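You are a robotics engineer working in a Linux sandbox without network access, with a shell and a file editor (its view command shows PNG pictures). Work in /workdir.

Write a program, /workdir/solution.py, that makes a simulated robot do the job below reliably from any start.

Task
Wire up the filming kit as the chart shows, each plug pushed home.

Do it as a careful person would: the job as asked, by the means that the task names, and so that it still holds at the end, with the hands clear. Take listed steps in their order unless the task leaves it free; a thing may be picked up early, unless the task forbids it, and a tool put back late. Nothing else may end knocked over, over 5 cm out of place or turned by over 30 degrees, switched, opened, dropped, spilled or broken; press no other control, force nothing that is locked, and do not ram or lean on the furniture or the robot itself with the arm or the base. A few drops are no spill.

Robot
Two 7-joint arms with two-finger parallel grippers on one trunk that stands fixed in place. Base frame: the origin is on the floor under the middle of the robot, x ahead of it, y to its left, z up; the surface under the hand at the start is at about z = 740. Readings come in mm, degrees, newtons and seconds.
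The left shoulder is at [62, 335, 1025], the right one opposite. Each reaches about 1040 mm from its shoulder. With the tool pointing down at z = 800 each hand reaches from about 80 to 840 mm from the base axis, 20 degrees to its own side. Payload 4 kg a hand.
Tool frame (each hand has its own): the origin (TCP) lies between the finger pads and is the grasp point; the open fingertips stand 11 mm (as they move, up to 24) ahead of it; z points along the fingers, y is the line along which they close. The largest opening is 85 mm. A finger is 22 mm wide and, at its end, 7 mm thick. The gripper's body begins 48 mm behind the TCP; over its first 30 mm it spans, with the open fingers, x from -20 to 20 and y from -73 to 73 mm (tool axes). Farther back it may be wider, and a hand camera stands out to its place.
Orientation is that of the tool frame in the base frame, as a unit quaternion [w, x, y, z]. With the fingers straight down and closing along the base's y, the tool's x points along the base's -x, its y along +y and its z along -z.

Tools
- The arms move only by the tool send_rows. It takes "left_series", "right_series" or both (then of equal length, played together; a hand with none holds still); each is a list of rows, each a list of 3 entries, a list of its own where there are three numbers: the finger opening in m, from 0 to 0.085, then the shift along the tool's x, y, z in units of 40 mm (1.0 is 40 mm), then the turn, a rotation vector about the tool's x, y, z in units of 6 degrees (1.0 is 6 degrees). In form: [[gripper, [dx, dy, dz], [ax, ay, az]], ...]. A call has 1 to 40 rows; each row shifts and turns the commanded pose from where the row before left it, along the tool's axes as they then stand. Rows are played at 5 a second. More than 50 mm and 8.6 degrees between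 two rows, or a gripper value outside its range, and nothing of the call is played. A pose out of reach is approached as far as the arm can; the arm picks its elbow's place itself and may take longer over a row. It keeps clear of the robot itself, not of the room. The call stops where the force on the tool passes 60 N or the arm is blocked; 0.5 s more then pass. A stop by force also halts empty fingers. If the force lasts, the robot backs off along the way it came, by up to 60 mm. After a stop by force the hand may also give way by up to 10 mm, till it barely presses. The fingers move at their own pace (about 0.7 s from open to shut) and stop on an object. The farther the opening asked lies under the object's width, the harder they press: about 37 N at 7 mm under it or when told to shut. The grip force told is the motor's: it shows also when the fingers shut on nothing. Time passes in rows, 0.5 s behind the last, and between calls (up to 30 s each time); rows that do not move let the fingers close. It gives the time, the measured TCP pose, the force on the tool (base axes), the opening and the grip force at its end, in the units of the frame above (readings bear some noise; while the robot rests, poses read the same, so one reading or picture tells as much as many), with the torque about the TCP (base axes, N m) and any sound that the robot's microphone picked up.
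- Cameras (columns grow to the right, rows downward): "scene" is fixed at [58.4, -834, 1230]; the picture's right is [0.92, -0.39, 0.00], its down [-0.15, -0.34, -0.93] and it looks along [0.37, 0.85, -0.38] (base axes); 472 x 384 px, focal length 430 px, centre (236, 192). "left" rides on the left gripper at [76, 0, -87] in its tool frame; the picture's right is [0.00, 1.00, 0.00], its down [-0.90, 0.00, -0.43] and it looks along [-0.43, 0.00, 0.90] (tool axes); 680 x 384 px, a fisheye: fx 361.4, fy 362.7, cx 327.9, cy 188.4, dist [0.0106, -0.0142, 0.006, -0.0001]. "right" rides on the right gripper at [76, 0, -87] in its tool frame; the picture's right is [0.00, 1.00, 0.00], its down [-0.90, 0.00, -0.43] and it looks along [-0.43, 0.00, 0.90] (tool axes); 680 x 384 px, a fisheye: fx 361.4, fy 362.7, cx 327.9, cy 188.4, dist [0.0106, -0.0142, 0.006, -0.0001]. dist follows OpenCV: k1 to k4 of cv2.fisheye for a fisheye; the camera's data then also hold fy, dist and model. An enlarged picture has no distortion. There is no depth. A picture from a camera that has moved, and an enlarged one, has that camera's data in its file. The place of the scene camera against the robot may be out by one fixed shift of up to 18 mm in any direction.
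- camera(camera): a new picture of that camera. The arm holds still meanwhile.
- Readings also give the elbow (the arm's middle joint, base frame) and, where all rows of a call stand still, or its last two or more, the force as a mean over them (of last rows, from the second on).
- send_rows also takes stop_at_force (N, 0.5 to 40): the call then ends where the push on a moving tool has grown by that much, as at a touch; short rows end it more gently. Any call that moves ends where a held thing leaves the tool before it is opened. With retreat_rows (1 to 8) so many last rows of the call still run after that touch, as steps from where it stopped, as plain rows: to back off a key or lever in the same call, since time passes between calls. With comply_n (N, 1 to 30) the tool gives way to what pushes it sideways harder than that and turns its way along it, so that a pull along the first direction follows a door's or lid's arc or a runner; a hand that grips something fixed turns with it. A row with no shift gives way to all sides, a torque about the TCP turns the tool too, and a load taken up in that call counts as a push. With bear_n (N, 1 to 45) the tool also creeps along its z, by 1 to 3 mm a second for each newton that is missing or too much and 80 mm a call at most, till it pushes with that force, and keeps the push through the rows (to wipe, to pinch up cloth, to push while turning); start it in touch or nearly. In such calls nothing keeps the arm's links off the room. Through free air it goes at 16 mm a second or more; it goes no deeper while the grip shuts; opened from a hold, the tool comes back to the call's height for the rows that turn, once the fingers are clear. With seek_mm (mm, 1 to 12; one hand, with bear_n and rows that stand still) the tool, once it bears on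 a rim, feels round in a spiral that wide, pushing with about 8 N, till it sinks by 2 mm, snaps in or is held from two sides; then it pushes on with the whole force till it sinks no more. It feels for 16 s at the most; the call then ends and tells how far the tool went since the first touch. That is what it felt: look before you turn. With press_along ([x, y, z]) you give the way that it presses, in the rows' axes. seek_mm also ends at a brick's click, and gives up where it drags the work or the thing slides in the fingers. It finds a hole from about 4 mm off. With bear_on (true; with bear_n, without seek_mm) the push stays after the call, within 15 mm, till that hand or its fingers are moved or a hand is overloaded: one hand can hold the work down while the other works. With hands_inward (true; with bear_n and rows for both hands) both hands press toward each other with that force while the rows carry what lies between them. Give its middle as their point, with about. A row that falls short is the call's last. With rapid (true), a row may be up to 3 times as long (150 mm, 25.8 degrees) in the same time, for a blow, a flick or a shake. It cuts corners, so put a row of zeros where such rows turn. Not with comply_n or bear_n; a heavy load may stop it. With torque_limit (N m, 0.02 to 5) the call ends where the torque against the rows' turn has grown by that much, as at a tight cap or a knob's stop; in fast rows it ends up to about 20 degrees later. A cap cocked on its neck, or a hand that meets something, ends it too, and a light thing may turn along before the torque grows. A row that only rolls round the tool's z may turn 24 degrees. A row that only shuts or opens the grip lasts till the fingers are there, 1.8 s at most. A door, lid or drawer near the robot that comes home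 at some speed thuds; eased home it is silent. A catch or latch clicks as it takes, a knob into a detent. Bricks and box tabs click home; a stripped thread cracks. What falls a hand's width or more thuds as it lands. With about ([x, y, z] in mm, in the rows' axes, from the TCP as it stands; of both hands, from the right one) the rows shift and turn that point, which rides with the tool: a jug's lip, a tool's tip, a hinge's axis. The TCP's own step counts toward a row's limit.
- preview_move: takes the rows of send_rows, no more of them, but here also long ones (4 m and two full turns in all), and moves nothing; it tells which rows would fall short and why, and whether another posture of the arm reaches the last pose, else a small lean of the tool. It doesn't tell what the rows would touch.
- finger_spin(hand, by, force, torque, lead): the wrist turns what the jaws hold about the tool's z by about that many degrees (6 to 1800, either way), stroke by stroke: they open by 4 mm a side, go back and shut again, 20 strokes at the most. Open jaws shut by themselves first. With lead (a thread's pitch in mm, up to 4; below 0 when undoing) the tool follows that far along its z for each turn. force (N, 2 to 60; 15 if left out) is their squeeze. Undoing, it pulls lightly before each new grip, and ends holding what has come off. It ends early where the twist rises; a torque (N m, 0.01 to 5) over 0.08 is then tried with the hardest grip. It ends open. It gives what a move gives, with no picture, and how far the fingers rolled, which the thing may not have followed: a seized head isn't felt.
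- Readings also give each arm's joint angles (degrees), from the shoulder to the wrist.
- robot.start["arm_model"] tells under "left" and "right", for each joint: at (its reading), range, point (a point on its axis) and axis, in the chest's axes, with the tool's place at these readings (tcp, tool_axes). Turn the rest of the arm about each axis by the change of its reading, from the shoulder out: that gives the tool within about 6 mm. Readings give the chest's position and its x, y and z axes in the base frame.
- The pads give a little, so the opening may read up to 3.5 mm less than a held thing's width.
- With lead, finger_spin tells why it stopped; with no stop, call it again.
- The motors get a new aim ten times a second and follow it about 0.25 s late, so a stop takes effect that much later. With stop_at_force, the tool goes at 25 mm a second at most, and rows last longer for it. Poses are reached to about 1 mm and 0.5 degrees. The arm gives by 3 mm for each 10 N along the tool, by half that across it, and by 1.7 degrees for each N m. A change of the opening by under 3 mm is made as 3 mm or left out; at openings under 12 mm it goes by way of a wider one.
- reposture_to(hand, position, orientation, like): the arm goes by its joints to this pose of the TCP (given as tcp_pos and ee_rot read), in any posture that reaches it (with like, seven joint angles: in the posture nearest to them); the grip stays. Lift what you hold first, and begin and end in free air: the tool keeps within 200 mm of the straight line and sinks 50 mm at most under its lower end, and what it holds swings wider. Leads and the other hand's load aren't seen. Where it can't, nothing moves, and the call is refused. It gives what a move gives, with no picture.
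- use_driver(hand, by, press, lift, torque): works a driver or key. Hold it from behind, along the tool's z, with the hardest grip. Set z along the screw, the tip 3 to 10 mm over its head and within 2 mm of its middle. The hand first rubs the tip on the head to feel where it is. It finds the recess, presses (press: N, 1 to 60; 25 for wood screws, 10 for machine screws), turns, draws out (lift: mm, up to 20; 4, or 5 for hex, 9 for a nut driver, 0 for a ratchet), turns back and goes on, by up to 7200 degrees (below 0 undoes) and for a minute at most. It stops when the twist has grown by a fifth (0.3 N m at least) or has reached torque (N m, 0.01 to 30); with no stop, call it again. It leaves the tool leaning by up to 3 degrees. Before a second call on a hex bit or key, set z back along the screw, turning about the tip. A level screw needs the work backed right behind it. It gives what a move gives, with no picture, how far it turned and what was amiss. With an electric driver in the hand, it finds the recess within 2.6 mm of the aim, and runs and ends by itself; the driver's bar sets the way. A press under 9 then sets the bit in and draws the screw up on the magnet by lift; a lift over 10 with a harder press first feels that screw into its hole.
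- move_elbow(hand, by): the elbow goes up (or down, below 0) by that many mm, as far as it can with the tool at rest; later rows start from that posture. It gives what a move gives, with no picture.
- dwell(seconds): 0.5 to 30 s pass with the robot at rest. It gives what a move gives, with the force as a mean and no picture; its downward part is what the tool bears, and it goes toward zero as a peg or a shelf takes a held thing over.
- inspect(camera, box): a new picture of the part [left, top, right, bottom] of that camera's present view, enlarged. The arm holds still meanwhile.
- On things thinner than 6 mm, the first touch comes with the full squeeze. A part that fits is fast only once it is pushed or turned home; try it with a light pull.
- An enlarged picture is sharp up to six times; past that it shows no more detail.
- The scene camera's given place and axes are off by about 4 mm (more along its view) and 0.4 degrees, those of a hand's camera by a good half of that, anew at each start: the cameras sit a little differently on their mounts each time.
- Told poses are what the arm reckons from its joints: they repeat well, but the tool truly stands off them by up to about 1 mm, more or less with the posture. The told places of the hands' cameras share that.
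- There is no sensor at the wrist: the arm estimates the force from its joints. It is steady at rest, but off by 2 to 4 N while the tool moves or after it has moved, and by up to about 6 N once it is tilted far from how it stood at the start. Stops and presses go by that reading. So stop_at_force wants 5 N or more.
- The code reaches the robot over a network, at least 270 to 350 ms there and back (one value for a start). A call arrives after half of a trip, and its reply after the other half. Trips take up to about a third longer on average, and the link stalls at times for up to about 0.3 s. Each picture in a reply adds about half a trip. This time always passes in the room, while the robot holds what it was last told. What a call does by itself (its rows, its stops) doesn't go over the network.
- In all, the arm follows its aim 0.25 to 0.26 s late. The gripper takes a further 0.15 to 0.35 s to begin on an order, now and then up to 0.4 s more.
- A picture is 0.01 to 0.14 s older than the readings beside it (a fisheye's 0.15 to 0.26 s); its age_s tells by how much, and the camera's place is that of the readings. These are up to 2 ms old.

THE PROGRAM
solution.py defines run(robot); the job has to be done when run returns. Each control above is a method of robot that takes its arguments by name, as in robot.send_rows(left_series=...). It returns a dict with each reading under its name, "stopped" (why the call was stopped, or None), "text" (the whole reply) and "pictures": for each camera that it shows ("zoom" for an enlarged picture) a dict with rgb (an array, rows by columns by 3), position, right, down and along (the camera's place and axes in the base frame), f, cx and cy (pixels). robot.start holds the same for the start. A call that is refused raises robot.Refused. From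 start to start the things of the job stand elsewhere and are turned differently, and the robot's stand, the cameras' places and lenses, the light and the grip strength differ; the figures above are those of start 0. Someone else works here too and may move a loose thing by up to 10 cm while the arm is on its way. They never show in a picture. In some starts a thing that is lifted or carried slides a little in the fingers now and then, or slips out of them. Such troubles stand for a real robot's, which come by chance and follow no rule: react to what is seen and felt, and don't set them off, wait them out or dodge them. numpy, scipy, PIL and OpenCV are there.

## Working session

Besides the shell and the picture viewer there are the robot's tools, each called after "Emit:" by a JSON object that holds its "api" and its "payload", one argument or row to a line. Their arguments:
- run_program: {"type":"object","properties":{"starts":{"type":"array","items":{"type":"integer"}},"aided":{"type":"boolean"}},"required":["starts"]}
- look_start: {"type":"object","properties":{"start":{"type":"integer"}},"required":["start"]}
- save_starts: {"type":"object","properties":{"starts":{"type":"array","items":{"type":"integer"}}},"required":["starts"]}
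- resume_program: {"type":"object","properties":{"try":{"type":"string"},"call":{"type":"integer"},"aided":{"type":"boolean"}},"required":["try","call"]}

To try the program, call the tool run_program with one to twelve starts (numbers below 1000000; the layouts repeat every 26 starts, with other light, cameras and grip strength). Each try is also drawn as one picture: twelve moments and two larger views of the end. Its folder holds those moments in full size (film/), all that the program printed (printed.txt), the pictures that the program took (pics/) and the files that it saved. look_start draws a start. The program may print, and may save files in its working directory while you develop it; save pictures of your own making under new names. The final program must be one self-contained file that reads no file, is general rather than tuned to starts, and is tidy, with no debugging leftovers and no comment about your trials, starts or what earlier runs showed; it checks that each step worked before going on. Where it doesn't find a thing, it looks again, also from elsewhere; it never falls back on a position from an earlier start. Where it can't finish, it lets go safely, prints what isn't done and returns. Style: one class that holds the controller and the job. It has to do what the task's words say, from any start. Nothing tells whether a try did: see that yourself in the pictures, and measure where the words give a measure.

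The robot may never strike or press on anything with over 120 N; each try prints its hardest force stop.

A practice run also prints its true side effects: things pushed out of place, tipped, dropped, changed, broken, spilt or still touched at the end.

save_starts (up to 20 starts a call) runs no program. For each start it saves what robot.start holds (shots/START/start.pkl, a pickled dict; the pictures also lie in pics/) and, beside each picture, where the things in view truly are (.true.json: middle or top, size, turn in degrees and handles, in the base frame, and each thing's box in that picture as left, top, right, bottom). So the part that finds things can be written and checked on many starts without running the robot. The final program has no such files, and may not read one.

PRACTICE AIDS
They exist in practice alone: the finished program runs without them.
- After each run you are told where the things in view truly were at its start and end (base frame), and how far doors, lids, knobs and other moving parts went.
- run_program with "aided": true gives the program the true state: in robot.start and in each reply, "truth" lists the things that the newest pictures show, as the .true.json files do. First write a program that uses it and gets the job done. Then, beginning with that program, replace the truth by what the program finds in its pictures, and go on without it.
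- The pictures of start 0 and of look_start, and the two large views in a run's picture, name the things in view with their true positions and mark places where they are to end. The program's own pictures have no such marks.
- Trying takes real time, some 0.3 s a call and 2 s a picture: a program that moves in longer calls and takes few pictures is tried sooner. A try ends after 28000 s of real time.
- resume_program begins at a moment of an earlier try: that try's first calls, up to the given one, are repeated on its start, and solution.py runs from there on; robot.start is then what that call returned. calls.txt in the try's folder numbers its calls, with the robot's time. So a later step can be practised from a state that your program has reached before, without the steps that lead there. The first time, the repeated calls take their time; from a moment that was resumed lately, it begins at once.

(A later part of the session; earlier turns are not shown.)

```bash
cd /workdir && cat src/d_job.py
```

```text
    # ------------------------------------------------------------ choosing what to do

    def free_ports(self, colour):
        return [port for port in CHART[colour] if port not in self.seated]

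    def can_plug(self, hand, port):
        return all(posture(hand, (self.ports[port] + offset, tool_axes(0, TILT))) is not None
                   for offset in ((-15, 0, 22), (-65, 0, 22), (-55, 0, 90)))

    def within_cable(self, colour, place, spare):
        return all(np.linalg.norm(self.ports[port] - place) < CABLE - spare
                   for port in CHART[colour] if port in self.seated)

    def grasps(self, hand, plan, colour, pose, wide, skews):
        """The ways in which a hand can take a plug or a stretch of cable, the best first.

        A grasp is square if it holds a plug so that it can go into a port; any other serves to move it.
        """
        others = other_leads(plan, colour)
        anything = others | plan.leads[colour]
        found = []
        for skew, flip, tilt, room in product(skews, (0, 180), (TILT, 38.0), (7.0, 4.5)):
            square = abs(skew) <= 30 and flip == 0 and tilt == TILT and wide > CORD
            opening = wide / np.cos(np.radians(skew)) + 20 * np.tan(np.radians(abs(skew))) + 2 * room
            level = turn(UP, heading(pose[1]) + skew + flip)
            heel = pose[0] - level[:, 0] * (13.0 if square else 6.0 if tilt == TILT else 1.0)
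            heel[2] = TABLE_Z + (0.8 if wide > CORD else 0.3)
            axes = level @ tool_axes(0, tilt)
            tool = heel - axes @ FINGER_HEEL, axes
            if not (self.off_devices(tool, opening) and self.off_seated(tool, opening)):
                continue
            if posture(hand, tool) is None or posture(hand, shifted(tool, UP * (CLEAR_Z - tool[0][2]))) is None:
                continue
            landing, swept = (heel + np.array(list(product(np.arange(-3, 17, 2.0), np.r_[across, -across], (0,)))) @ level.T
                              for across in (opening / 2 + np.arange(-1, 9, 1.5), np.arange(0, opening / 2, 1.5)))
            crowd = look_up(plan, anything, landing).mean() + look_up(plan, others, swept).mean()
            cost = 150 * crowd + 0.25 * abs(skew) + flip / 30 + 0.3 * (tilt - TILT) + (7 - room)
            found.append(SimpleNamespace(hand=hand, tool=tool, opening=opening, cost=cost,
                                         square=square and crowd < 0.04))
        return sorted(found, key=lambda grasp: grasp.cost - 20 * grasp.square)

    def port_for(self, plug, partner):
        """The port for a plug: such that its lead does not cross itself, or the farther one if both are far."""
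        ports = sorted(self.free_ports(plug.colour), key=lambda port: abs(self.ports[port][1] - plug.pose[0][1]))
        if partner is None or len(ports) == 1:
            return ports[0]
        far = [min(abs(self.ports[port][1] - end.pose[0][1]) for port in ports) > 200 for end in (plug, partner)]
        if any(far):
            return max(ports, key=lambda port: abs(self.ports[port][1] - partner.pose[0][1]))
        on_left = (plug.pose[0] - partner.pose[0]) @ (plug.pose[1][:, 1] + partner.pose[1][:, 1]) > 0
        return max(ports, key=lambda port: self.ports[port][1] * (1 if on_left else -1))

    def failures_near(self, colour, place, hand=None):
        """How often a lead was tried in vain at a place; tries with the same hand count half as much again."""
        return sum(1 + 0.5 * (tried == hand) for name, spot, tried in self.failures
                   if name == colour and np.linalg.norm((spot - place)[:2]) < 30)

    def blocks(self, plug, colour):
        """Whether a lead, once plugged in, would hang over a plug by the devices or over the start of its cable."""
        place, axes = plug.pose
        return place[0] > self.face - 85 and any(abs(place[1] - back * axes[1, 0] - self.ports[port][1]) < 80
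                                                 for port in self.free_ports(colour) for back in (0, 50, 100))

    def loose_ends(self, colour, plans):
        """The loose plugs of a lead, each from the plan that shows it best, with its port and the other's place."""
        plugs = []
        for plug in sorted((plug for plan in plans for plug in self.loose_plugs(plan, colour)),
                           key=lambda plug: np.linalg.norm(plug.pose[0] - plug.plan.eye) / 2000 - plug.score):
            if all(np.linalg.norm(plug.pose[0] - other.pose[0]) > 18 for other in plugs):
                plugs.append(plug)
        plugs = plugs[:len(self.free_ports(colour))]
        for plug in plugs:
            partner = next((other for other in plugs if other is not plug), None)
            plug.port, plug.partner = self.port_for(plug, partner), partner and partner.pose[0]
        return plugs

    def lost_ends(self, colour, plugs, plans):
        """Strands of a lead that end where no plug of it shows, each as its plan and its points from that end on."""
        known = [plug.pose[0] for plug in plugs] + [self.ports[port] for port in CHART[colour] if port in self.seated]
        for plan in plans:
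            cells = np.argwhere(cv2.blur(np.float32(plan.leads[colour]), (3, 3)) > 0.9) + plan.low
            for cell, yaw in product(cells[::len(cells) // 5 + 1], range(0, 360, 90)):
                strand = trace(plan, colour, cell, yaw)[::-1]
                if (len(strand) > 10 and abs(strand[0][1] - plan.eye[1]) < 370
                        and all(np.linalg.norm((strand[0] - end)[:2]) > 55 for end in known)):
                    yield plan, strand

    def goes_direct(self, grasp, plug):
        """Whether a plug taken by this grasp can go straight on to its port."""
        before_port = self.ports[plug.port] + [-55, 0, 70], tool_axes(0, TILT)
        return bool(grasp.square and self.can_plug(grasp.hand, plug.port)
                    and self.route(grasp.hand, shifted(grasp.tool, UP * 90), before_port, 60.0, MOST_SWING))

    def choose(self, plans):
        """The most promising next step; None if there is none.

        The leads go in the order of the chart, but plugs that a lead would cover are first taken out of its way.
        A lead that lies far from its ports is brought there one end at a time.
        """
        def offer(cost, place, hand, action, *arguments):
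            cost += 25 * self.failures_near(colour, place, hand)
            steps.append(SimpleNamespace(cost=cost, mark=(colour, place, hand), action=action, arguments=arguments))

        steps = []
        for rank, colour in enumerate(CHART):
            plugs = self.loose_ends(colour, plans)
            for plug in plugs:
                (place, axes), target = plug.pose, self.ports[plug.port]
                urgency = next(early for early, name in enumerate(CHART) if name == colour or self.blocks(plug, name))
                due = urgency == rank and (plug.partner is None or np.linalg.norm(plug.partner - target) < LEASH)
                cost = 130 * urgency - 70 * (place[0] > self.face - 85) + 20 * (urgency < rank)
                cost += 100 * max(0, 0.85 - plug.score) + 0.01 * abs(target[1] - place[1])
                for hand in SIDE:
                    for grasp in self.grasps(hand, plug.plan, colour, plug.pose, PLUGS[colour].wide, SKEWS)[:1]:
                        direct = due and self.goes_direct(grasp, plug)
                        far = max(0, -SIDE[hand] * target[1]) * direct + max(0, -SIDE[hand] * place[1])
                        offer(cost + grasp.cost + 25 * (not direct) + 0.04 * far, place, hand,
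                              self.take_plug, plug, grasp, due, plans)
                plan, strand = max(((plan, trace(plan, colour, place - 25 * axes[:, 0], heading(axes) + 180))
                                    for plan in plans), key=lambda traced: len(traced[1]))
                offer(cost + 60, place, None, self.drag_out, colour, plan, np.vstack([place, strand]))
            if len(plugs) < len(self.free_ports(colour)):
                for plan, strand in self.lost_ends(colour, plugs, plans):
                    cost = 130 * rank + 60 - 0.2 * len(strand) - 20 * self.hangs(strand)
                    offer(cost, strand[0], None, self.drag_out, colour, plan, strand)
        return min(steps, key=lambda step: step.cost, default=None)

    def hangs(self, strand):
        """Whether a strand's end hangs over the table's edge."""
        return strand[0][0] < self.edge + 15

    def spot_for(self, hand, plug, held, plans):
        """The tool's pose at which to set a plug down, in the clear and so that it can be taken square."""
        colour, target = plug.colour, self.ports[plug.port]
        lone = plug.partner is None
        clearances = [cv2.distanceTransform(np.uint8(~(other_leads(plan, colour) | plan.leads[colour] & (not lone))),
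                                            cv2.DIST_L2, 3) for plan in plans]
        anchor, spots = plug.pose[0] - 130 * plug.pose[1][:, 0], []
        for x, y in product(np.arange(self.edge + 60, self.face - 95, 20.0), np.arange(-400, 401, 25.0)):
            place = np.array([x, self.middle + y, TABLE_Z + PLUGS[colour].thick / 2])
            trail = place - anchor
            pose = place, turn(UP, np.degrees(np.arctan2(trail[1], trail[0])))
            plan, clearance = min(zip(plans, clearances), key=lambda pair: abs(pair[0].eye[1] - place[1]))
            room = look_up(plan, clearance, place + np.outer((-25, -8, 8, 25), pose[1][:, 0])).min()
            cost = (0.1 * np.linalg.norm(place - plug.pose[0]) + 0.3 * max(0, 130 - np.linalg.norm(trail))
                    + 2 * max(0, 28 - room) + 0.03 * abs(place[1] - target[1])
                    + 0.05 * abs(self.face - 150 - x) + 30 * self.failures_near(colour, place))
            if not lone:
                cost += 0.5 * max(0, np.linalg.norm(place - target) - LEASH + 40)
                cost += 0.7 * max(0, np.linalg.norm(place - plug.partner) - LEASH)
            if self.within_cable(colour, place, 60):
                spots.append((cost, pose))
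        takers = [taker for taker in SIDE if self.can_plug(taker, plug.port)]
        on_edge = not PLUGS[colour].round and abs(self.width(hand) - PLUGS[colour].thick) < 2
        rolls = np.array([1, -1]) * (-1) ** len(self.failures) * TIP_OVER if on_edge else [0.0]
        for (_, pose), roll in product(sorted(spots, key=lambda spot: spot[0]), rolls):
            tool = compose((pose[0], pose[1] @ turn(AHEAD, roll)), invert(held))
            lowest = (tool[0] + hand_corners(self.width(hand) + 14) @ tool[1].T)[:, 2].min()
            tool = shifted(tool, UP * max(0.0, TABLE_Z + 0.5 - lowest))
            retakes = [(pose[0] + pose[1] @ [-10, 0, 22] + shift, pose[1] @ tool_axes(yaw, TILT))
                       for yaw, shift in product((-15, 15), (-15 * AHEAD, 15 * AHEAD, 120 * UP))]
            if (all(posture(hand, shifted(tool, UP * rise)) is not None for rise in (0, 120))
                    and all(self.off_devices(grasp, 45) and self.off_seated(grasp, 45) for grasp in [tool, *retakes])
                    and any(all(posture(taker, retake) is not None for retake in retakes) for taker in takers)
                    and self.carry_route(hand, colour, shifted(tool, UP * 25))):
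                return tool
        raise Setback("no room to set the plug down")

    # ------------------------------------------------------------ the steps

    def close_look(self, plug, grasp):
        """Find a plug again from just above it; a second picture, from beside that, tells how it is pitched.

        Tells what share of its outline fits.
        """
        hand, colour, place = grasp.hand, plug.colour, plug.pose[0]
        above = shifted(grasp.tool, UP * (CLEAR_Z - grasp.tool[0][2]))
        besides = [shifted(above, aside * above[1][:, 1]) for aside in (120, -120, 70, -70)]
        besides = [pose for pose in besides if self.off_devices(pose, 50, 25) and posture(hand, pose) is not None]
        views = []
        for pose in besides[:1]:
            self.travel(hand, pose, 50)
            views.append(self.zoom(hand, place, 50))
        self.travel(hand, shifted(grasp.tool, UP * HOVER), 50)
        self.spread_elbow(hand)
        views.append(self.zoom(hand, place, 75))
        plug.plan = self.plan_of(views[-1], place[:2] - 80, place[:2] + 80, place[2])
        self.trim(plug.plan)
        near = [seen for seen in self.loose_plugs(plug.plan, colour) if np.linalg.norm(seen.pose[0] - place) < 35]
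        if not near:
            raise Setback("the plug is not where it was seen")
        place, axes = min(near, key=lambda seen: np.linalg.norm(seen.pose[0] - place) - 50 * seen.score).pose
        guesses = [((at_level(views[-1], place, place[2] + rise), axes @ turn(LEFT, pitch) @ turn(AHEAD, roll)))
                   for rise, pitch, roll in ((0, 0, 0), (4, 0, 0), (4, -15, 0), (4, 15, 0), (4, 0, 90))]
        (place, axes), share = max((fit_plug(views, colour, guess, (5, 5, 3, 3, 5, 10)) for guess in guesses),
                                   key=lambda fit: fit[1])
        plug.pose = resting(colour, place, np.degrees(np.arctan2(axes[1, 0], axes[0, 0])), pitch_of(axes))
        return share

    def come_down(self, grasp):
        """Lower the open fingers to a grasp, stopping at a touch, and shut them."""
        hand = grasp.hand
        self.travel(hand, shifted(grasp.tool, UP * HOVER), grasp.opening)
        if not self.move(hand, shifted(grasp.tool, UP * 30), step=15, stop_at_force=12):
            raise Setback("something is in the way")
        self.move(hand, grasp.tool, step=3, stop_at_force=7)
        if self.pose(hand)[0][2] > grasp.tool[0][2] + 6:
            raise Setback("the fingers met something")
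        self.grip(hand, 0)

    def take_plug(self, plug, grasp, due, plans):
        """Take a loose plug and plug it in, if that is due and the grasp allows; else move it into the open."""
        hand, colour, port, kind = grasp.hand, plug.colour, plug.port, PLUGS[plug.colour]
        self.make_room(hand, plug.pose[0], self.ports[port])
        if due and grasp.square and self.can_plug(hand, port):
            self.sight_port(hand, port)
        plain = self.close_look(plug, grasp) > 0.5
        options = self.grasps(hand, plug.plan, colour, plug.pose, kind.wide, SKEWS)
        if not options:
            raise Setback("the plug can't be taken as it lies")
        self.come_down(options[0])
        if self.width(hand) < 0.5 * kind.thick:
            raise Setback("the fingers shut on nothing")
        tool, (place, axes) = self.pose(hand), plug.pose
        flat = self.holds(hand, colour)
        yaw = heading(axes) + flat * ((heading(tool[1]) - heading(axes) + 90) % 180 - 90)
        held = compose(invert(tool), resting(colour, place, yaw, pitch_of(axes)))
        if due and plain and flat and options[0].square and (hand, port) in self.sighted:
            seen, share = self.look_in_hand(hand, colour, held, (0,))
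            hold = seen[0], held[1]
            before_port = self.tool_for(hand, port, hold, kind.tip + 25)
            if share > 0.5 and self.can_push(hold) and self.carry_route(hand, colour, before_port):
                self.carry(hand, colour, before_port)
                self.plug_in(hand, colour, port, self.check_hold(hand, colour, hold, seen))
                return
        self.failures.append((colour, plug.pose[0], hand))
        self.set_down(hand, colour, self.spot_for(hand, plug, held, plans))

    def holds(self, hand, colour):
        """Whether the fingers lie flat on the sides of a plug's body."""
        return abs(self.width(hand) - PLUGS[colour].wide + 0.5) < 2.5

    def can_push(self, held):
        """Whether a plug stands far enough out of the fingers, and at such an angle that the hand clears the devices."""
        place, axes = invert(held)
        return (place + axes @ FINGER_TOE)[0] < HALF_BODY + 2 and 12 < np.degrees(np.arcsin(axes[0, 2])) < 45

    def set_down(self, hand, colour, tool):
        self.make_room(hand, tool[0])
        self.carry(hand, colour, shifted(tool, UP * 25))
        self.release(hand, tool)

    def release(self, hand, tool):
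        """Lower what the hand holds till it touches the table, and draw the open fingers back from it."""
        self.move(hand, shifted(tool, UP * 1.0), step=4, stop_at_force=7)
        self.grip(hand, self.width(hand) + 14)
        self.move(hand, shifted(self.aim[hand], -30 * tool[1][:, 2]), step=10)

    def along_ray(self, hand, held, axis, shift):
        """A held plug's pose, moved along the camera's ray till it has shifted by so much along a base axis."""
        ray = held[0] - self.mount[hand][0]
        return shifted(held, ray * shift / (axis @ self.pose(hand)[1] @ ray))

    def look_in_hand(self, hand, colour, held, pitches):
        """A held plug's pose in the tool frame, sought round `held` and at its height; and the share of it that fits."""
        tool = self.pose(hand)
        place, axes = expected = compose(tool, held)
        view = self.zoom(hand, place - 2 * axes[:, 0], 36)
        centred = -held[0][1]
        shifts = [(0, 0, 0), (0, centred - 2, 0), (0, centred + 2, 0)]
        shifts += product((0, -5, 5, -10, 10), [centred], pitches)
        fits = [fit_plug([view], colour, compose(expected, (np.array([along, aside, 0]), turn(LEFT, pitch))),
                         (3, 3, 3, 1, 3, 2), gripped=True) for along, aside, pitch in shifts]
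        seen, share = max(fits, key=lambda fit: fit[1] - 0.012 * abs(pitch_of(fit[0][1]) - pitch_of(axes)))
        return compose(invert(tool), (at_level(view, seen[0], place[2]), seen[1])), share

    def check_hold(self, hand, colour, held, seen):
        """The pose of a carried plug in the tool frame: `held`, moved by as much as it has slid since it was `seen`."""
        now, share = self.look_in_hand(hand, colour, seen, (0, -12, 12))
        held = now[0], held[1] @ turn(LEFT, turn_between(seen[1], now[1])[1])
        if not (share > 0.45 and self.holds(hand, colour) and self.can_push(held)):
            raise Setback("the plug has slid too far in the fingers")
        return held

    def drag_out(self, colour, plan, strand):
        """Draw the end of a strand, whose plug can't be taken or doesn't show, into the open by its cable."""
        self.failures.append((colour, strand[0], None))
        options = []
        for index, hand in product(range(3, min(len(strand) - 2, 48), 2), SIDE):
            along = strand[index + 2] - strand[index - 2]
            stretch = strand[index], turn(UP, np.degrees(np.arctan2(along[1], along[0])))
            length = np.linalg.norm(np.diff(strand[:index + 1], axis=0), axis=1).sum()
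            for grasp in self.grasps(hand, plan, colour, stretch, CORD, (0, -30, 30))[:1]:
                cost = grasp.cost + 0.15 * abs(length - 55 * (not self.hangs(strand))) - 0.02 * SIDE[hand] * stretch[0][1]
                options.append((cost + 10 * self.failures_near(colour, stretch[0], hand), grasp, stretch, length))
        if not options:
            raise Setback(f"the {colour} cable can't be taken either")
        _, grasp, stretch, length = min(options, key=lambda option: option[0])
        hand = grasp.hand
        self.failures.append((colour, stretch[0], hand))
        self.make_room(hand, stretch[0])
        self.travel(hand, shifted(grasp.tool, UP * HOVER), 50)
        self.spread_elbow(hand)
        close = self.plan_of(self.zoom(hand, stretch[0], 60), stretch[0][:2] - 50, stretch[0][:2] + 50, stretch[0][2])
        self.trim(close)
        stretch, share = settle(close, colour, stretch)
        options = self.grasps(hand, close, colour, stretch, CORD, (0, -15, 15, -30, 30))
        if share < 0.45 or not options:
            raise Setback("the cable is not where it was seen")
        self.come_down(options[0])
        if self.width(hand) < 1:
            raise Setback("the fingers missed the cable")
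        if self.hangs(strand):
            self.hoist(hand, colour)
        else:
            self.set_down(hand, colour, self.drag_goal(hand, colour, strand[0], stretch[0], length))

    def drag_goal(self, hand, colour, end, place, length):
        """The tool's pose that brings a lead's end into the open, when it is held `length` from it at a place."""
        goals = []
        for x, y in product(np.arange(self.edge + 40, self.face - 80, 25.0), np.arange(-300, 301, 30.0)):
            shift = np.array([x - place[0], y, 0])
            trailed, tool = dragged(end, place, shift, length), shifted(self.aim[hand], shift)
            if (self.within_cable(colour, place + shift, length + 30) and abs(place[1] + y - self.middle) < 480
                    and self.off_devices(tool, 30, 15) and self.off_seated(tool, 30)
                    and all(posture(hand, shifted(tool, UP * rise)) is not None for rise in (0, 120))):
                cost = max(0, trailed[0] - self.face + 120) + max(0, self.edge + 90 - trailed[0])
                goals.append((cost + 0.1 * np.linalg.norm(shift) + 100 * (np.linalg.norm(trailed - end) < 50), tool))
        if not goals:
            raise Setback("no room to draw the cable")
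        return min(goals, key=lambda goal: goal[0])[1]

    def hoist(self, hand, colour):
        """Raise a cable till the end that hangs over the table's edge is above the table, and lay it down there."""
        start = place, axes = self.aim[hand]
        y = next((self.ports[port][1] for port in CHART[colour] if port in self.seated), place[1])
        outward = 1 if y > self.ports[self.free_ports(colour)[0]][1] else -1
        for side, reach in product((outward, -outward), (200, 140)):
            top = np.array([self.face - 140, y - 50 * side, place[2] + 245]), axes
            goal = np.array([self.face - 150, y + reach * side, place[2]]), axes
            up, down = self.route(hand, start, top, 40.0), self.route(hand, top, shifted(goal, UP * 25), 40.0)
            if up and down:
                self.make_room(hand, top[0], goal[0])
                if not self.follow(hand, up + down, stop_at_force=SNAG_FORCE):
                    raise Setback("the cable caught on something")
                self.release(hand, goal)
                return
        raise Setback("no room to raise the cable")

PLUG_IN

    # ------------------------------------------------------------ the job

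    def recheck(self, port):
        """Look at a plug in its port once more, and push it on if it is not home."""
        hand = self.seated[port].hand
        self.make_room(hand, self.ports[port])
        self.travel(hand, self.port_view(self.sighted[hand, port] - AHEAD * HALF_BODY), 40)
        self.make_sure(port)

    def attempt(self, action, *arguments):
        """Do a step, and leave both hands empty and raised however it went. Tells whether it worked."""
        try:
            action(*arguments)
            return True
        except (Setback, self.robot.Refused) as reason:
            print(f"Setback: {reason}.")
            return False
        finally:
            for hand in SIDE:
                if self.aim[hand][0][2] < CLEAR_Z - 5:
                    self.let_go(hand)

    def next_step(self, stray):
        """Look over the table and do the most promising step."""
        step = self.choose(self.overview(stray))
        if step is None:
            raise Setback("no loose plug shows")
        if not self.attempt(step.action, *step.arguments):
            self.failures.append(step.mark)
            raise Setback("it has to be tried anew")

    def wire_up(self):
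        """Work till every port has its plug and all are seen to be home."""
        stray = np.zeros(3)
        for number in range(MOST_STEPS):
            if any(self.free_ports(colour) for colour in CHART):
                worked = self.attempt(self.next_step, stray)
                stray = np.array([25 * np.cos(2.4 * number) - 10, 50 * np.sin(2.4 * number), 0]) * (not worked)
            elif all([self.attempt(self.recheck, port) for port in PORTS if port in self.seated]):
                return

    def run(self):
        if any(self.attempt(self.survey) for _ in range(2)):
            self.wire_up()
        for hand in SIDE:
            self.attempt(self.travel, hand, self.rest_pose(hand), 85)
        missing = [port for ports in CHART.values() for port in ports
                   if port not in self.seated or not self.seated[port].home]
        print(f"Not done: no plug is home in {', '.join(missing)}." if missing else "All eight plugs are home.")


def run(robot):
    Wiring(robot).run()
```

```bash
cd /workdir && cat src/c_ctl.py src/e_plug.py
```

```text
# ---------------------------------------------------------------- the controller and the job

class Wiring:
    def __init__(self, robot):
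        self.robot = robot
        self.reply = self.start = robot.start
        self.aim = {hand: self.pose(hand) for hand in SIDE}
        self.opening = dict.fromkeys(SIDE, 85.0)
        self.lens = {hand: make_view(robot.start["pictures"][hand]) for hand in SIDE}
        self.mount = {hand: compose(invert(self.pose(hand)), (lens.eye, lens.axes)) for hand, lens in self.lens.items()}
        self.face = self.middle = self.edge = None      # x of the devices' fronts, y of the kit, x of the table's edge
        self.ports = {}         # port: its place, as surveyed
        self.sighted = {}       # (hand, port): its place as that hand's camera sees it from close by
        self.seated = {}        # port: the plug in it (its colour, the hand, where that held it, whether it is home)
        self.snapped = False    # whether a plug was heard to snap in
        self.failures = []      # (colour, place) of each take that came to nothing

    # ------------------------------------------------------------ moving

    def pose(self, hand):
        w, x, y, z = self.reply[hand + "_ee_rot"]
        return np.array(self.reply[hand + "_tcp_pos"], float), Rotation.from_quat([x, y, z, w]).as_matrix()

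    def width(self, hand):
        return self.reply[hand + "_width"]

    def play(self, hand, poses, **options):
        """One call that takes the hand through the poses, one a row."""
        rows = []
        for pose in poses:
            place, axes = self.aim[hand]
            rows.append([self.opening[hand] / 1000, (axes.T @ (pose[0] - place) / 40).tolist(),
                         (turn_between(axes, pose[1]) / 6).tolist()])
            self.aim[hand] = pose
        self.reply = self.robot.send_rows(**{hand + "_series": rows}, **options)
        self.snapped |= "snap" in (self.reply.get("heard") or "")
        if self.reply["stopped"]:
            self.aim[hand] = self.pose(hand)

    def follow(self, hand, poses, **options):
        """Go along the poses through free air. Tells whether the hand got to the last of them."""
        for first in range(0, len(poses), 40):
            self.play(hand, poses[first:first + 40], **options)
            (place, axes), (true_place, true_axes) = self.aim[hand], self.pose(hand)
            shift, twist = true_place - place, turn_between(axes, true_axes)
            if self.reply["stopped"] or np.linalg.norm(shift) > 4 or np.linalg.norm(twist) > 2.5:
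                self.aim[hand] = self.pose(hand)
                return False
            self.aim[hand] = place + 0.3 * shift, axes @ turn(twist, 0.3)
        return True

    def move(self, hand, pose, step=35.0, **options):
        """Go straight to a pose nearby."""
        swing = wrap(heading(pose[1]) - heading(self.aim[hand][1]))
        return self.follow(hand, between(self.aim[hand], pose, swing, step), **options)

    def grip(self, hand, opening):
        self.opening[hand] = min(opening, 85.0)
        self.play(hand, [self.aim[hand]])

    def reposture(self, hand):
        """Bring an arm, high over its own side, into the posture in which its wrist has the most room."""
        for attempt in range(2):
            for x, y, z in product((420, 520, 340), (300, 420, 200), (1130, 1220)):
                pose = np.array([x, SIDE[hand] * y, z], float), tool_axes(0, 10)
                *vector, scalar = Rotation.from_matrix(pose[1]).as_quat().tolist()
                try:
                    self.reply = self.robot.reposture_to(hand=hand, position=pose[0].tolist(), orientation=[scalar, *vector],
                                                         like=posture(hand, pose, 1.0).tolist())
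                except self.robot.Refused:
                    continue
                self.aim[hand] = self.pose(hand)
                return
            self.move(hand, (np.array([480.0, SIDE[hand] * 330.0, 1150.0]), self.aim[hand][1]))
        raise Setback(f"the {hand} arm found no way into its working posture")

    def spread_elbow(self, hand):
        """Bring the elbow back out to the side, where the wrist has room to turn."""
        place, axes = self.pose(hand)
        elbow = elbow_place(hand, place - axes[:, 2] * WRIST_TO_TCP)
        if elbow is not None and self.reply[hand + "_elbow"][2] > elbow[2] + 30:
            self.reply = self.robot.move_elbow(hand=hand, by=float(elbow[2] - self.reply[hand + "_elbow"][2]))
            self.aim[hand] = self.pose(hand)

    def off_devices(self, pose, opening, margin=4.0):
        corners = pose[0] + hand_corners(opening) @ pose[1].T
        return not np.any((corners[:, 0] > self.face - margin) & (corners[:, 2] < KIT_TOP))

    def off_seated(self, pose, opening):
        """Whether the hand can come down to this pose without meeting a seated plug or the start of its cable."""
        if not self.seated:
            return True
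        shadow = np.array([self.ports[port] - [back, 0, down] for port in self.seated
                           for back in range(5, 70, 10) for down in range(-5, 50, 10)])
        local, boxes = ((shadow - pose[0]) @ pose[1])[:, None], hand_boxes(opening)
        return not np.any(np.all((local > boxes[:, 0] - 11) & (local < boxes[:, 1] + 11), axis=2))

    def route(self, hand, start, goal, margin, most_swing=360.0):
        """Poses from start to goal that the arm can follow, `margin` off the devices; None if there are none."""
        def passable(poses):
            last = posture(hand, start, 1.0)
            for pose in poses:
                joints = posture(hand, pose, 1.0)
                if joints is None or (last is not None and np.abs(joints - last)[4:].max() > 90):
                    return False
                last = joints
            least = min(margin, *(self.face - (end[0] + corners @ end[1].T)[:, 0].max() for end in (start, goal)))
            return all(self.off_devices(pose, self.opening[hand], least - 1) for pose in poses)

        corners = hand_corners(self.opening[hand])
        short = wrap(heading(goal[1]) - heading(start[1]))
        swings = [swing for swing in (short, short - 360 * np.sign(short)) if abs(swing) <= most_swing]
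        for rise, swing in product((0, 70, 150), swings):
            direct = between(start, goal, swing)
            if rise == 0 and passable(direct):
                return direct
            for back, along, part in product((130, 170, 100, 220), (0.5, 0, 1), (0.5, 1, 0)):
                y = start[0][1] + along * (goal[0][1] - start[0][1])
                via = (np.array([self.face - back, y, max(start[0][2], goal[0][2]) + rise]),
                       turn(UP, swing * part) @ start[1])
                poses = between(start, via, swing * part) + between(via, goal, swing * (1 - part))
                if passable(poses):
                    return poses
        return None

    def rest_pose(self, hand):
        return np.array([400.0, SIDE[hand] * 470.0, 1100.0]), tool_axes(0, 0)

    def travel(self, hand, goal, opening=None):
        """Take the empty hand to a pose: up, across above the leads, and down."""
        if opening is not None:
            self.opening[hand] = min(opening, 85.0)
        for last_try in (False, True):
            start = self.aim[hand]
            level = CLEAR_Z if np.linalg.norm((goal[0] - start[0])[:2]) > 40 else 0.0
            start_top, goal_top = (shifted(end, UP * max(0.0, level - end[0][2])) for end in (start, goal))
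            across = self.route(hand, start_top, goal_top, 25.0)
            if across and self.follow(hand, between(start, start_top, 0) + across + between(goal_top, goal, 0)):
                return
            if last_try:
                raise Setback(f"the {hand} arm did not get there")
            self.move(hand, shifted(self.aim[hand], UP * max(0.0, KIT_TOP + 100 - self.aim[hand][0][2])))
            self.reposture(hand)

    def make_room(self, hand, *places):
        """Send the other arm to rest if this hand is to work near it."""
        other = "left" if hand == "right" else "right"
        nearest = max(SIDE[other] * place[1] for place in places)
        here, rest = self.aim[other][0], self.rest_pose(other)
        if SIDE[other] * here[1] - nearest < 380 and np.linalg.norm(here - rest[0]) > 30:
            self.travel(other, rest)

    def carry_route(self, hand, colour, goal):
        """Poses that lift a lead's end, take it across and lower it; None if there are none.

        The longer the way, the higher it goes, so that the cable peels off the table and does not sweep it.
        """
        start = self.aim[hand]
        highest = np.clip(TABLE_Z + 0.55 * np.linalg.norm(goal[0] - start[0]), CARRY_Z, CARRY_Z + 130)
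        for level in (highest, (highest + CARRY_Z) / 2, CARRY_Z):
            start_top, goal_top = (shifted(end, UP * max(0.0, level - end[0][2])) for end in (start, goal))
            if level == CARRY_Z or self.within_cable(colour, start_top[0], 30):
                across = self.route(hand, start_top, goal_top, 60.0, MOST_SWING)
                if across:
                    return between(start, start_top, 0) + across + between(goal_top, goal, 0)
        return None

    def carry(self, hand, colour, goal):
        poses = self.carry_route(hand, colour, goal)
        if not poses:
            raise Setback("no way to carry it there")
        if not self.follow(hand, poses, stop_at_force=SNAG_FORCE):
            raise Setback(f"the carry ended early ({self.reply['stopped']})")

    def let_go(self, hand):
        """Set down whatever the hand may hold, open it and raise it."""
        if self.opening[hand] == 0:
            if self.width(hand) > 2:
                place, axes = self.aim[hand] = self.pose(hand)
                if place[2] > PORT_Z:
                    self.move(hand, (np.r_[min(place[0], self.face - 120), place[1:]], axes), stop_at_force=SNAG_FORCE)
                place, axes = self.aim[hand]
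                drop = (place + axes @ FINGER_HEEL)[2] - TABLE_Z - 2
                self.move(hand, shifted(self.aim[hand], -UP * drop), stop_at_force=8)
            self.grip(hand, self.width(hand) + 12)
        self.move(hand, shifted(self.aim[hand], UP * max(0.0, CLEAR_Z - self.aim[hand][0][2])), step=20)

    # ------------------------------------------------------------ looking

    def zoom(self, hand, point, radius):
        """An enlarged picture from a hand's camera of what lies within `radius` of a point."""
        eye, axes = compose(self.pose(hand), self.mount[hand])
        seen, lens = (point - eye) @ axes, self.lens[hand]
        off_axis = np.hypot(seen[0], seen[1]) + 1e-6
        pixel = lens.centre + lens.focal * np.arctan2(off_axis, seen[2]) * seen[:2] / off_axis
        size = np.array(lens.rgb.shape[1::-1])
        half = int(min(lens.focal * np.arctan(radius / np.linalg.norm(seen)), size[1] / 2))
        pixel = np.clip(pixel, half, size - half).astype(int)
        return self.enlarge(hand, [*(pixel - half), *(pixel + half)])

    def enlarge(self, hand, box):
        return make_view(self.robot.inspect(camera=hand, box=[int(side) for side in box])["pictures"]["zoom"])

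    def wide_view(self, hand):
        rows, columns = self.lens[hand].rgb.shape[:2]
        return self.enlarge(hand, [0.09 * columns, 0, 0.88 * columns, rows])

    def survey(self):
        """Find the row of ports. They are told apart by their order."""
        self.face, plates = 10000.0, []
        for hand in sorted(SIDE, key=lambda hand: -SIDE[hand] * self.aim[hand][0][1]):
            self.reposture(hand)
        for x, y in ((400, 230), (470, 300), (470, 170), (380, 380)):
            for hand, side in SIDE.items():
                self.travel(hand, (np.array([x, side * y, 1040.0]), tool_axes(0, 22)))
                view = self.wide_view(hand)
                plates += [place for place in merge(find_plates(view), 12) if fit_plate([view], place)[1] > 0.6]
            face = np.median([plate[0] for plate in plates]) if plates else 0.0
            row = merge([np.array([face, plate[1], PORT_Z]) for plate in plates if abs(plate[0] - face) < 20], 22)
            if len(row) == len(PORTS):
                self.ports = dict(zip(PORTS, sorted(row, key=lambda place: -place[1])))
                self.face, self.middle, self.edge = face, np.mean([place[1] for place in row]), face - 280
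                return
        raise Setback("the ports were not all found")

    def plan_of(self, view, low, high, level):
        bare = (self.edge + 15, self.middle - 500), (self.face - 30, self.middle + 500)
        return map_table(view, np.maximum(low, (self.edge - 60, -np.inf)), np.minimum(high, (self.face + 8, np.inf)),
                         level, bare)

    def loose_plugs(self, plan, colour):
        """The plugs of a colour on a plan that lie on the table and are not seated ones."""
        homes = [self.ports[port] - AHEAD * HALF_BODY for port in CHART[colour] if port in self.seated]
        ghosts = [plan.eye + (home - plan.eye) * (TABLE_Z + 5 - plan.eye[2]) / (PORT_Z - plan.eye[2]) for home in homes]
        plugs = [plug for plug in find_plugs(plan, colour)
                 if all(np.linalg.norm(plug.pose[0] - ghost) > 25 for ghost in ghosts)]
        for plug in plugs:
            plug.plan = plan
        return plugs

    def overview(self, stray):
        """Plans of both halves of the table, from viewpoints shifted by `stray`."""
        plans = []
        for hand in sorted(SIDE, key=lambda hand: SIDE[hand] * (self.aim[hand][0][1] - self.middle)):
            place = np.array([self.face - 140, self.middle + SIDE[hand] * 230, 1090.0]) + stray
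            self.travel(hand, (place, tool_axes(0, 0)), 85)
            if self.reply[hand + "_joint angles"][5] > 0:
                self.reposture(hand)
                self.travel(hand, (place, tool_axes(0, 0)))
            plans.append(self.plan_of(self.wide_view(hand), (-np.inf, place[1] - 390), (np.inf, place[1] + 390), TABLE_Z + 5))
        self.edge = np.mean([plan.low[0] + np.argmax(plan.table.mean(1) > 0.5) for plan in plans])
        for plan in plans:
            self.trim(plan)
        return plans

    def trim(self, plan):
        """Strike from a plan what lies beyond the table's edge."""
        for mask in plan.leads.values():
            mask[:max(0, int(self.edge + 2 - plan.low[0]))] = False

    def port_view(self, place):
        """The tool's pose from which the camera sees a place along the same ray as it sees a held plug.

        The errors of the camera's mount then shift port and plug alike, and cancel.
        """
        return place + [-40, 0, 43], tool_axes(0, TILT)

    def sight_port(self, hand, port):
        """Measure a port with the camera of the hand that is to plug it."""
        if (hand, port) not in self.sighted:
            place = self.ports[port]
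            self.travel(hand, self.port_view(place), 50)
            view = self.zoom(hand, place, 36)
            seen = [plate for plate in merge(find_plates(view), 12) if abs(plate[1] - place[1]) < 15]
            place, share = fit_plate([view], seen[0] if seen else place)
            if share < 0.6:
                raise Setback(f"{port} is not in plain sight")
            self.sighted[hand, port] = at_level(view, place, PORT_Z)

    def gap_at(self, hand, port, colour):
        """How far the plug in a port stands off its plate; None if no plug shows there."""
        home = self.sighted[hand, port] - AHEAD * HALF_BODY
        view = self.zoom(hand, home - AHEAD * 5, 42)
        (place, axes), share = max((fit_plug([view], colour, (home - AHEAD * gap, np.eye(3)), (4, 2, 3, 1, 2, 4))
                                    for gap in (0, 5, 10)), key=lambda fit: fit[1])
        if share < 0.45:
            return None
        return self.sighted[hand, port][0] - at_level(view, place + axes[:, 0] * HALF_BODY, PORT_Z)[0]
    # ------------------------------------------------------------ plugging

    def tool_for(self, hand, port, held, gap):
        """The tool's pose that holds the plug in line with a port, its body `gap` short of the plate."""
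        return compose((self.sighted[hand, port] - AHEAD * (HALF_BODY + gap), np.eye(3)), invert(held))

    def give(self, hand):
        """How far the tool yields, in mm and degrees about the base axes, for each newton that it pushes ahead."""
        model, chest = self.start["arm_model"][hand], np.array(self.start["chest axes"]).T
        spin, shift, axes, points = chest, np.array(self.start["chest position"]), [], []
        for at, now, point, axis in zip(model["at"], self.reply[hand + "_joint angles"], model["point"], model["axis"]):
            axes.append(spin @ axis)
            points.append(spin @ point + shift)
            spin = spin @ turn(axis, now - at)
            shift = points[-1] - spin @ point
        place, tool = self.pose(hand)
        torques = np.einsum("ij,ij->i", np.cross(place + tool[:, 2] * 23 - points, -AHEAD), axes) / 1000
        yields = np.array(axes) * (torques / JOINT_STIFFNESS)[:, None]
        linear = np.cross(yields, place - points).sum(0) - 0.05 * AHEAD - 0.27 * tool[:, 2] * tool[0, 2]
        return linear, np.degrees(yields.sum(0) + 0.008 * np.cross(tool[:, 2] * 0.023, -AHEAD))

    def line_up(self, hand, tool):
        """Come up to a pose from behind. Gives the aim that keeps the tool on that line, in spite of the arm's sag."""
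        self.move(hand, shifted(tool, -9 * AHEAD), step=6)
        line = tool
        for left in (4, 2, 0):
            self.play(hand, between(self.aim[hand], shifted(line, -left * AHEAD), 0, 2))
            line = shifted(line, (tool[0] - self.pose(hand)[0]) * [0, 0.7, 0.7])
        return line

    def push(self, hand, line, forces, limit):
        """Push ahead along a line, with the next of the forces whenever the tool sticks. Gives the x it came to.

        It ends after a plug's snap or at x = limit. The aim leads the tool by as much as the arm gives under the
        force, which keeps the push straight.
        """
        linear, angular = self.give(hand)
        reached, forces = self.pose(hand)[0][0], list(forces)
        while forces and reached < limit and not self.snapped and not self.reply["stopped"]:
            before = reached
            for _ in range(2):
                pressing = np.r_[reached, line[0][1:]] - linear * forces[0], turn(angular, -forces[0]) @ line[1]
                self.play(hand, between(self.aim[hand], pressing, 0, 2) + [pressing] * 2)
                reached = self.pose(hand)[0][0]
                self.pushed(hand, forces[0])  # DEV
                if not self.snapped:
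                    break
            if reached - before < 0.7:
                forces.pop(0)
        return reached

    def ease_off(self, hand):
        self.play(hand, between(self.aim[hand], self.pose(hand), 0, 5))

    def plug_in(self, hand, colour, port, held):
        """Put a plug that is held before its port into it, and push it home."""
        tip = PLUGS[colour].tip
        self.snapped = False
        for aside in AIMS:
            aimed = compose(held, (np.array([0, *aside]), np.eye(3)))
            home = self.tool_for(hand, port, aimed, 0)[0][0]
            line = self.line_up(hand, self.tool_for(hand, port, aimed, tip + 3))
            touched = self.push(hand, line, (3, 6, 9), home + 5)
            reached = self.push(hand, line, (12, 15, 18), home + 5)
            if self.snapped or reached > touched + 0.6 or reached > home - tip + 7:
                break
            # The tip rests on the plate. That tells how far from the camera the plug really is.
            held = self.along_ray(hand, held, AHEAD, home - tip - reached)
            self.ease_off(hand)
        else:
            del self.sighted[hand, port]
            raise Setback(f"the plug did not find the opening of {port}")
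        reached = self.push(hand, line, GRIP_FORCES, home + 3)
        self.ease_off(hand)
        self.seated[port] = SimpleNamespace(hand=hand, colour=colour, y=self.pose(hand)[0][1], home=self.snapped)
        if not self.snapped:
            self.push_from_behind(port, max(home - reached, 4))
        self.make_sure(port)

    def push_from_behind(self, port, gap):
        """Take a plug that stands out of its port by the strain relief, and push on the back of its body."""
        seat, axes = self.seated[port], tool_axes(0, TILT)
        hand, plate = seat.hand, self.sighted[seat.hand, port][0]
        self.snapped = False
        for back in (4, 8, 12):
            toe = np.array([plate - gap - 2 * HALF_BODY - back, seat.y, PORT_Z - 2])
            line = toe - axes @ FINGER_TOE, axes
            self.grip(hand, PLUGS[seat.colour].wide + 8)
            self.move(hand, line, step=8)
            self.grip(hand, RELIEF + 1.5)
            if self.width(hand) < RELIEF + 2.8:
                limit = line[0][0] + back + gap + 8
                self.push(hand, line, (3, 6), limit)
                self.grip(hand, 0)
                for force, rock in product(SHOULDER_FORCES, ROCKS):
                    self.push(hand, shifted(line, rock), (force,), limit)
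                self.ease_off(hand)
                break
        seat.home = self.snapped

    def take_out(self, port):
        """Draw a plug that does not go home out of its port again."""
        seat, axes = self.seated[port], tool_axes(0, TILT)
        toe = np.array([self.sighted[seat.hand, port][0] - 9, seat.y, PORT_Z - 6])
        self.move(seat.hand, (toe - axes @ FINGER_TOE, axes), step=8, stop_at_force=10)
        self.grip(seat.hand, 0)
        self.move(seat.hand, shifted(self.aim[seat.hand], -50 * AHEAD), step=5)
        if self.width(seat.hand) > RELIEF:
            del self.seated[port], self.sighted[seat.hand, port]

    def make_sure(self, port):
        """Let go of a plug and see that it is home in its port; if it stands out, push it on."""
        seat = self.seated[port]
        for last_look in (False, True):
            self.grip(seat.hand, PLUGS[seat.colour].wide + 14)
            self.move(seat.hand, self.port_view(self.sighted[seat.hand, port] - AHEAD * HALF_BODY), step=12)
            gap = self.gap_at(seat.hand, port, seat.colour)
            if gap is None:
                del self.seated[port]
                raise Setback(f"no {seat.colour} plug shows in {port}")
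            seat.home = gap < (2.5 if seat.home else 1.5 if last_look else -np.inf)
            if seat.home:
                return
            if not last_look:
                self.push_from_behind(port, max(gap, 0))
        self.take_out(port)
        raise Setback(f"the {seat.colour} plug does not go home in {port}")
```

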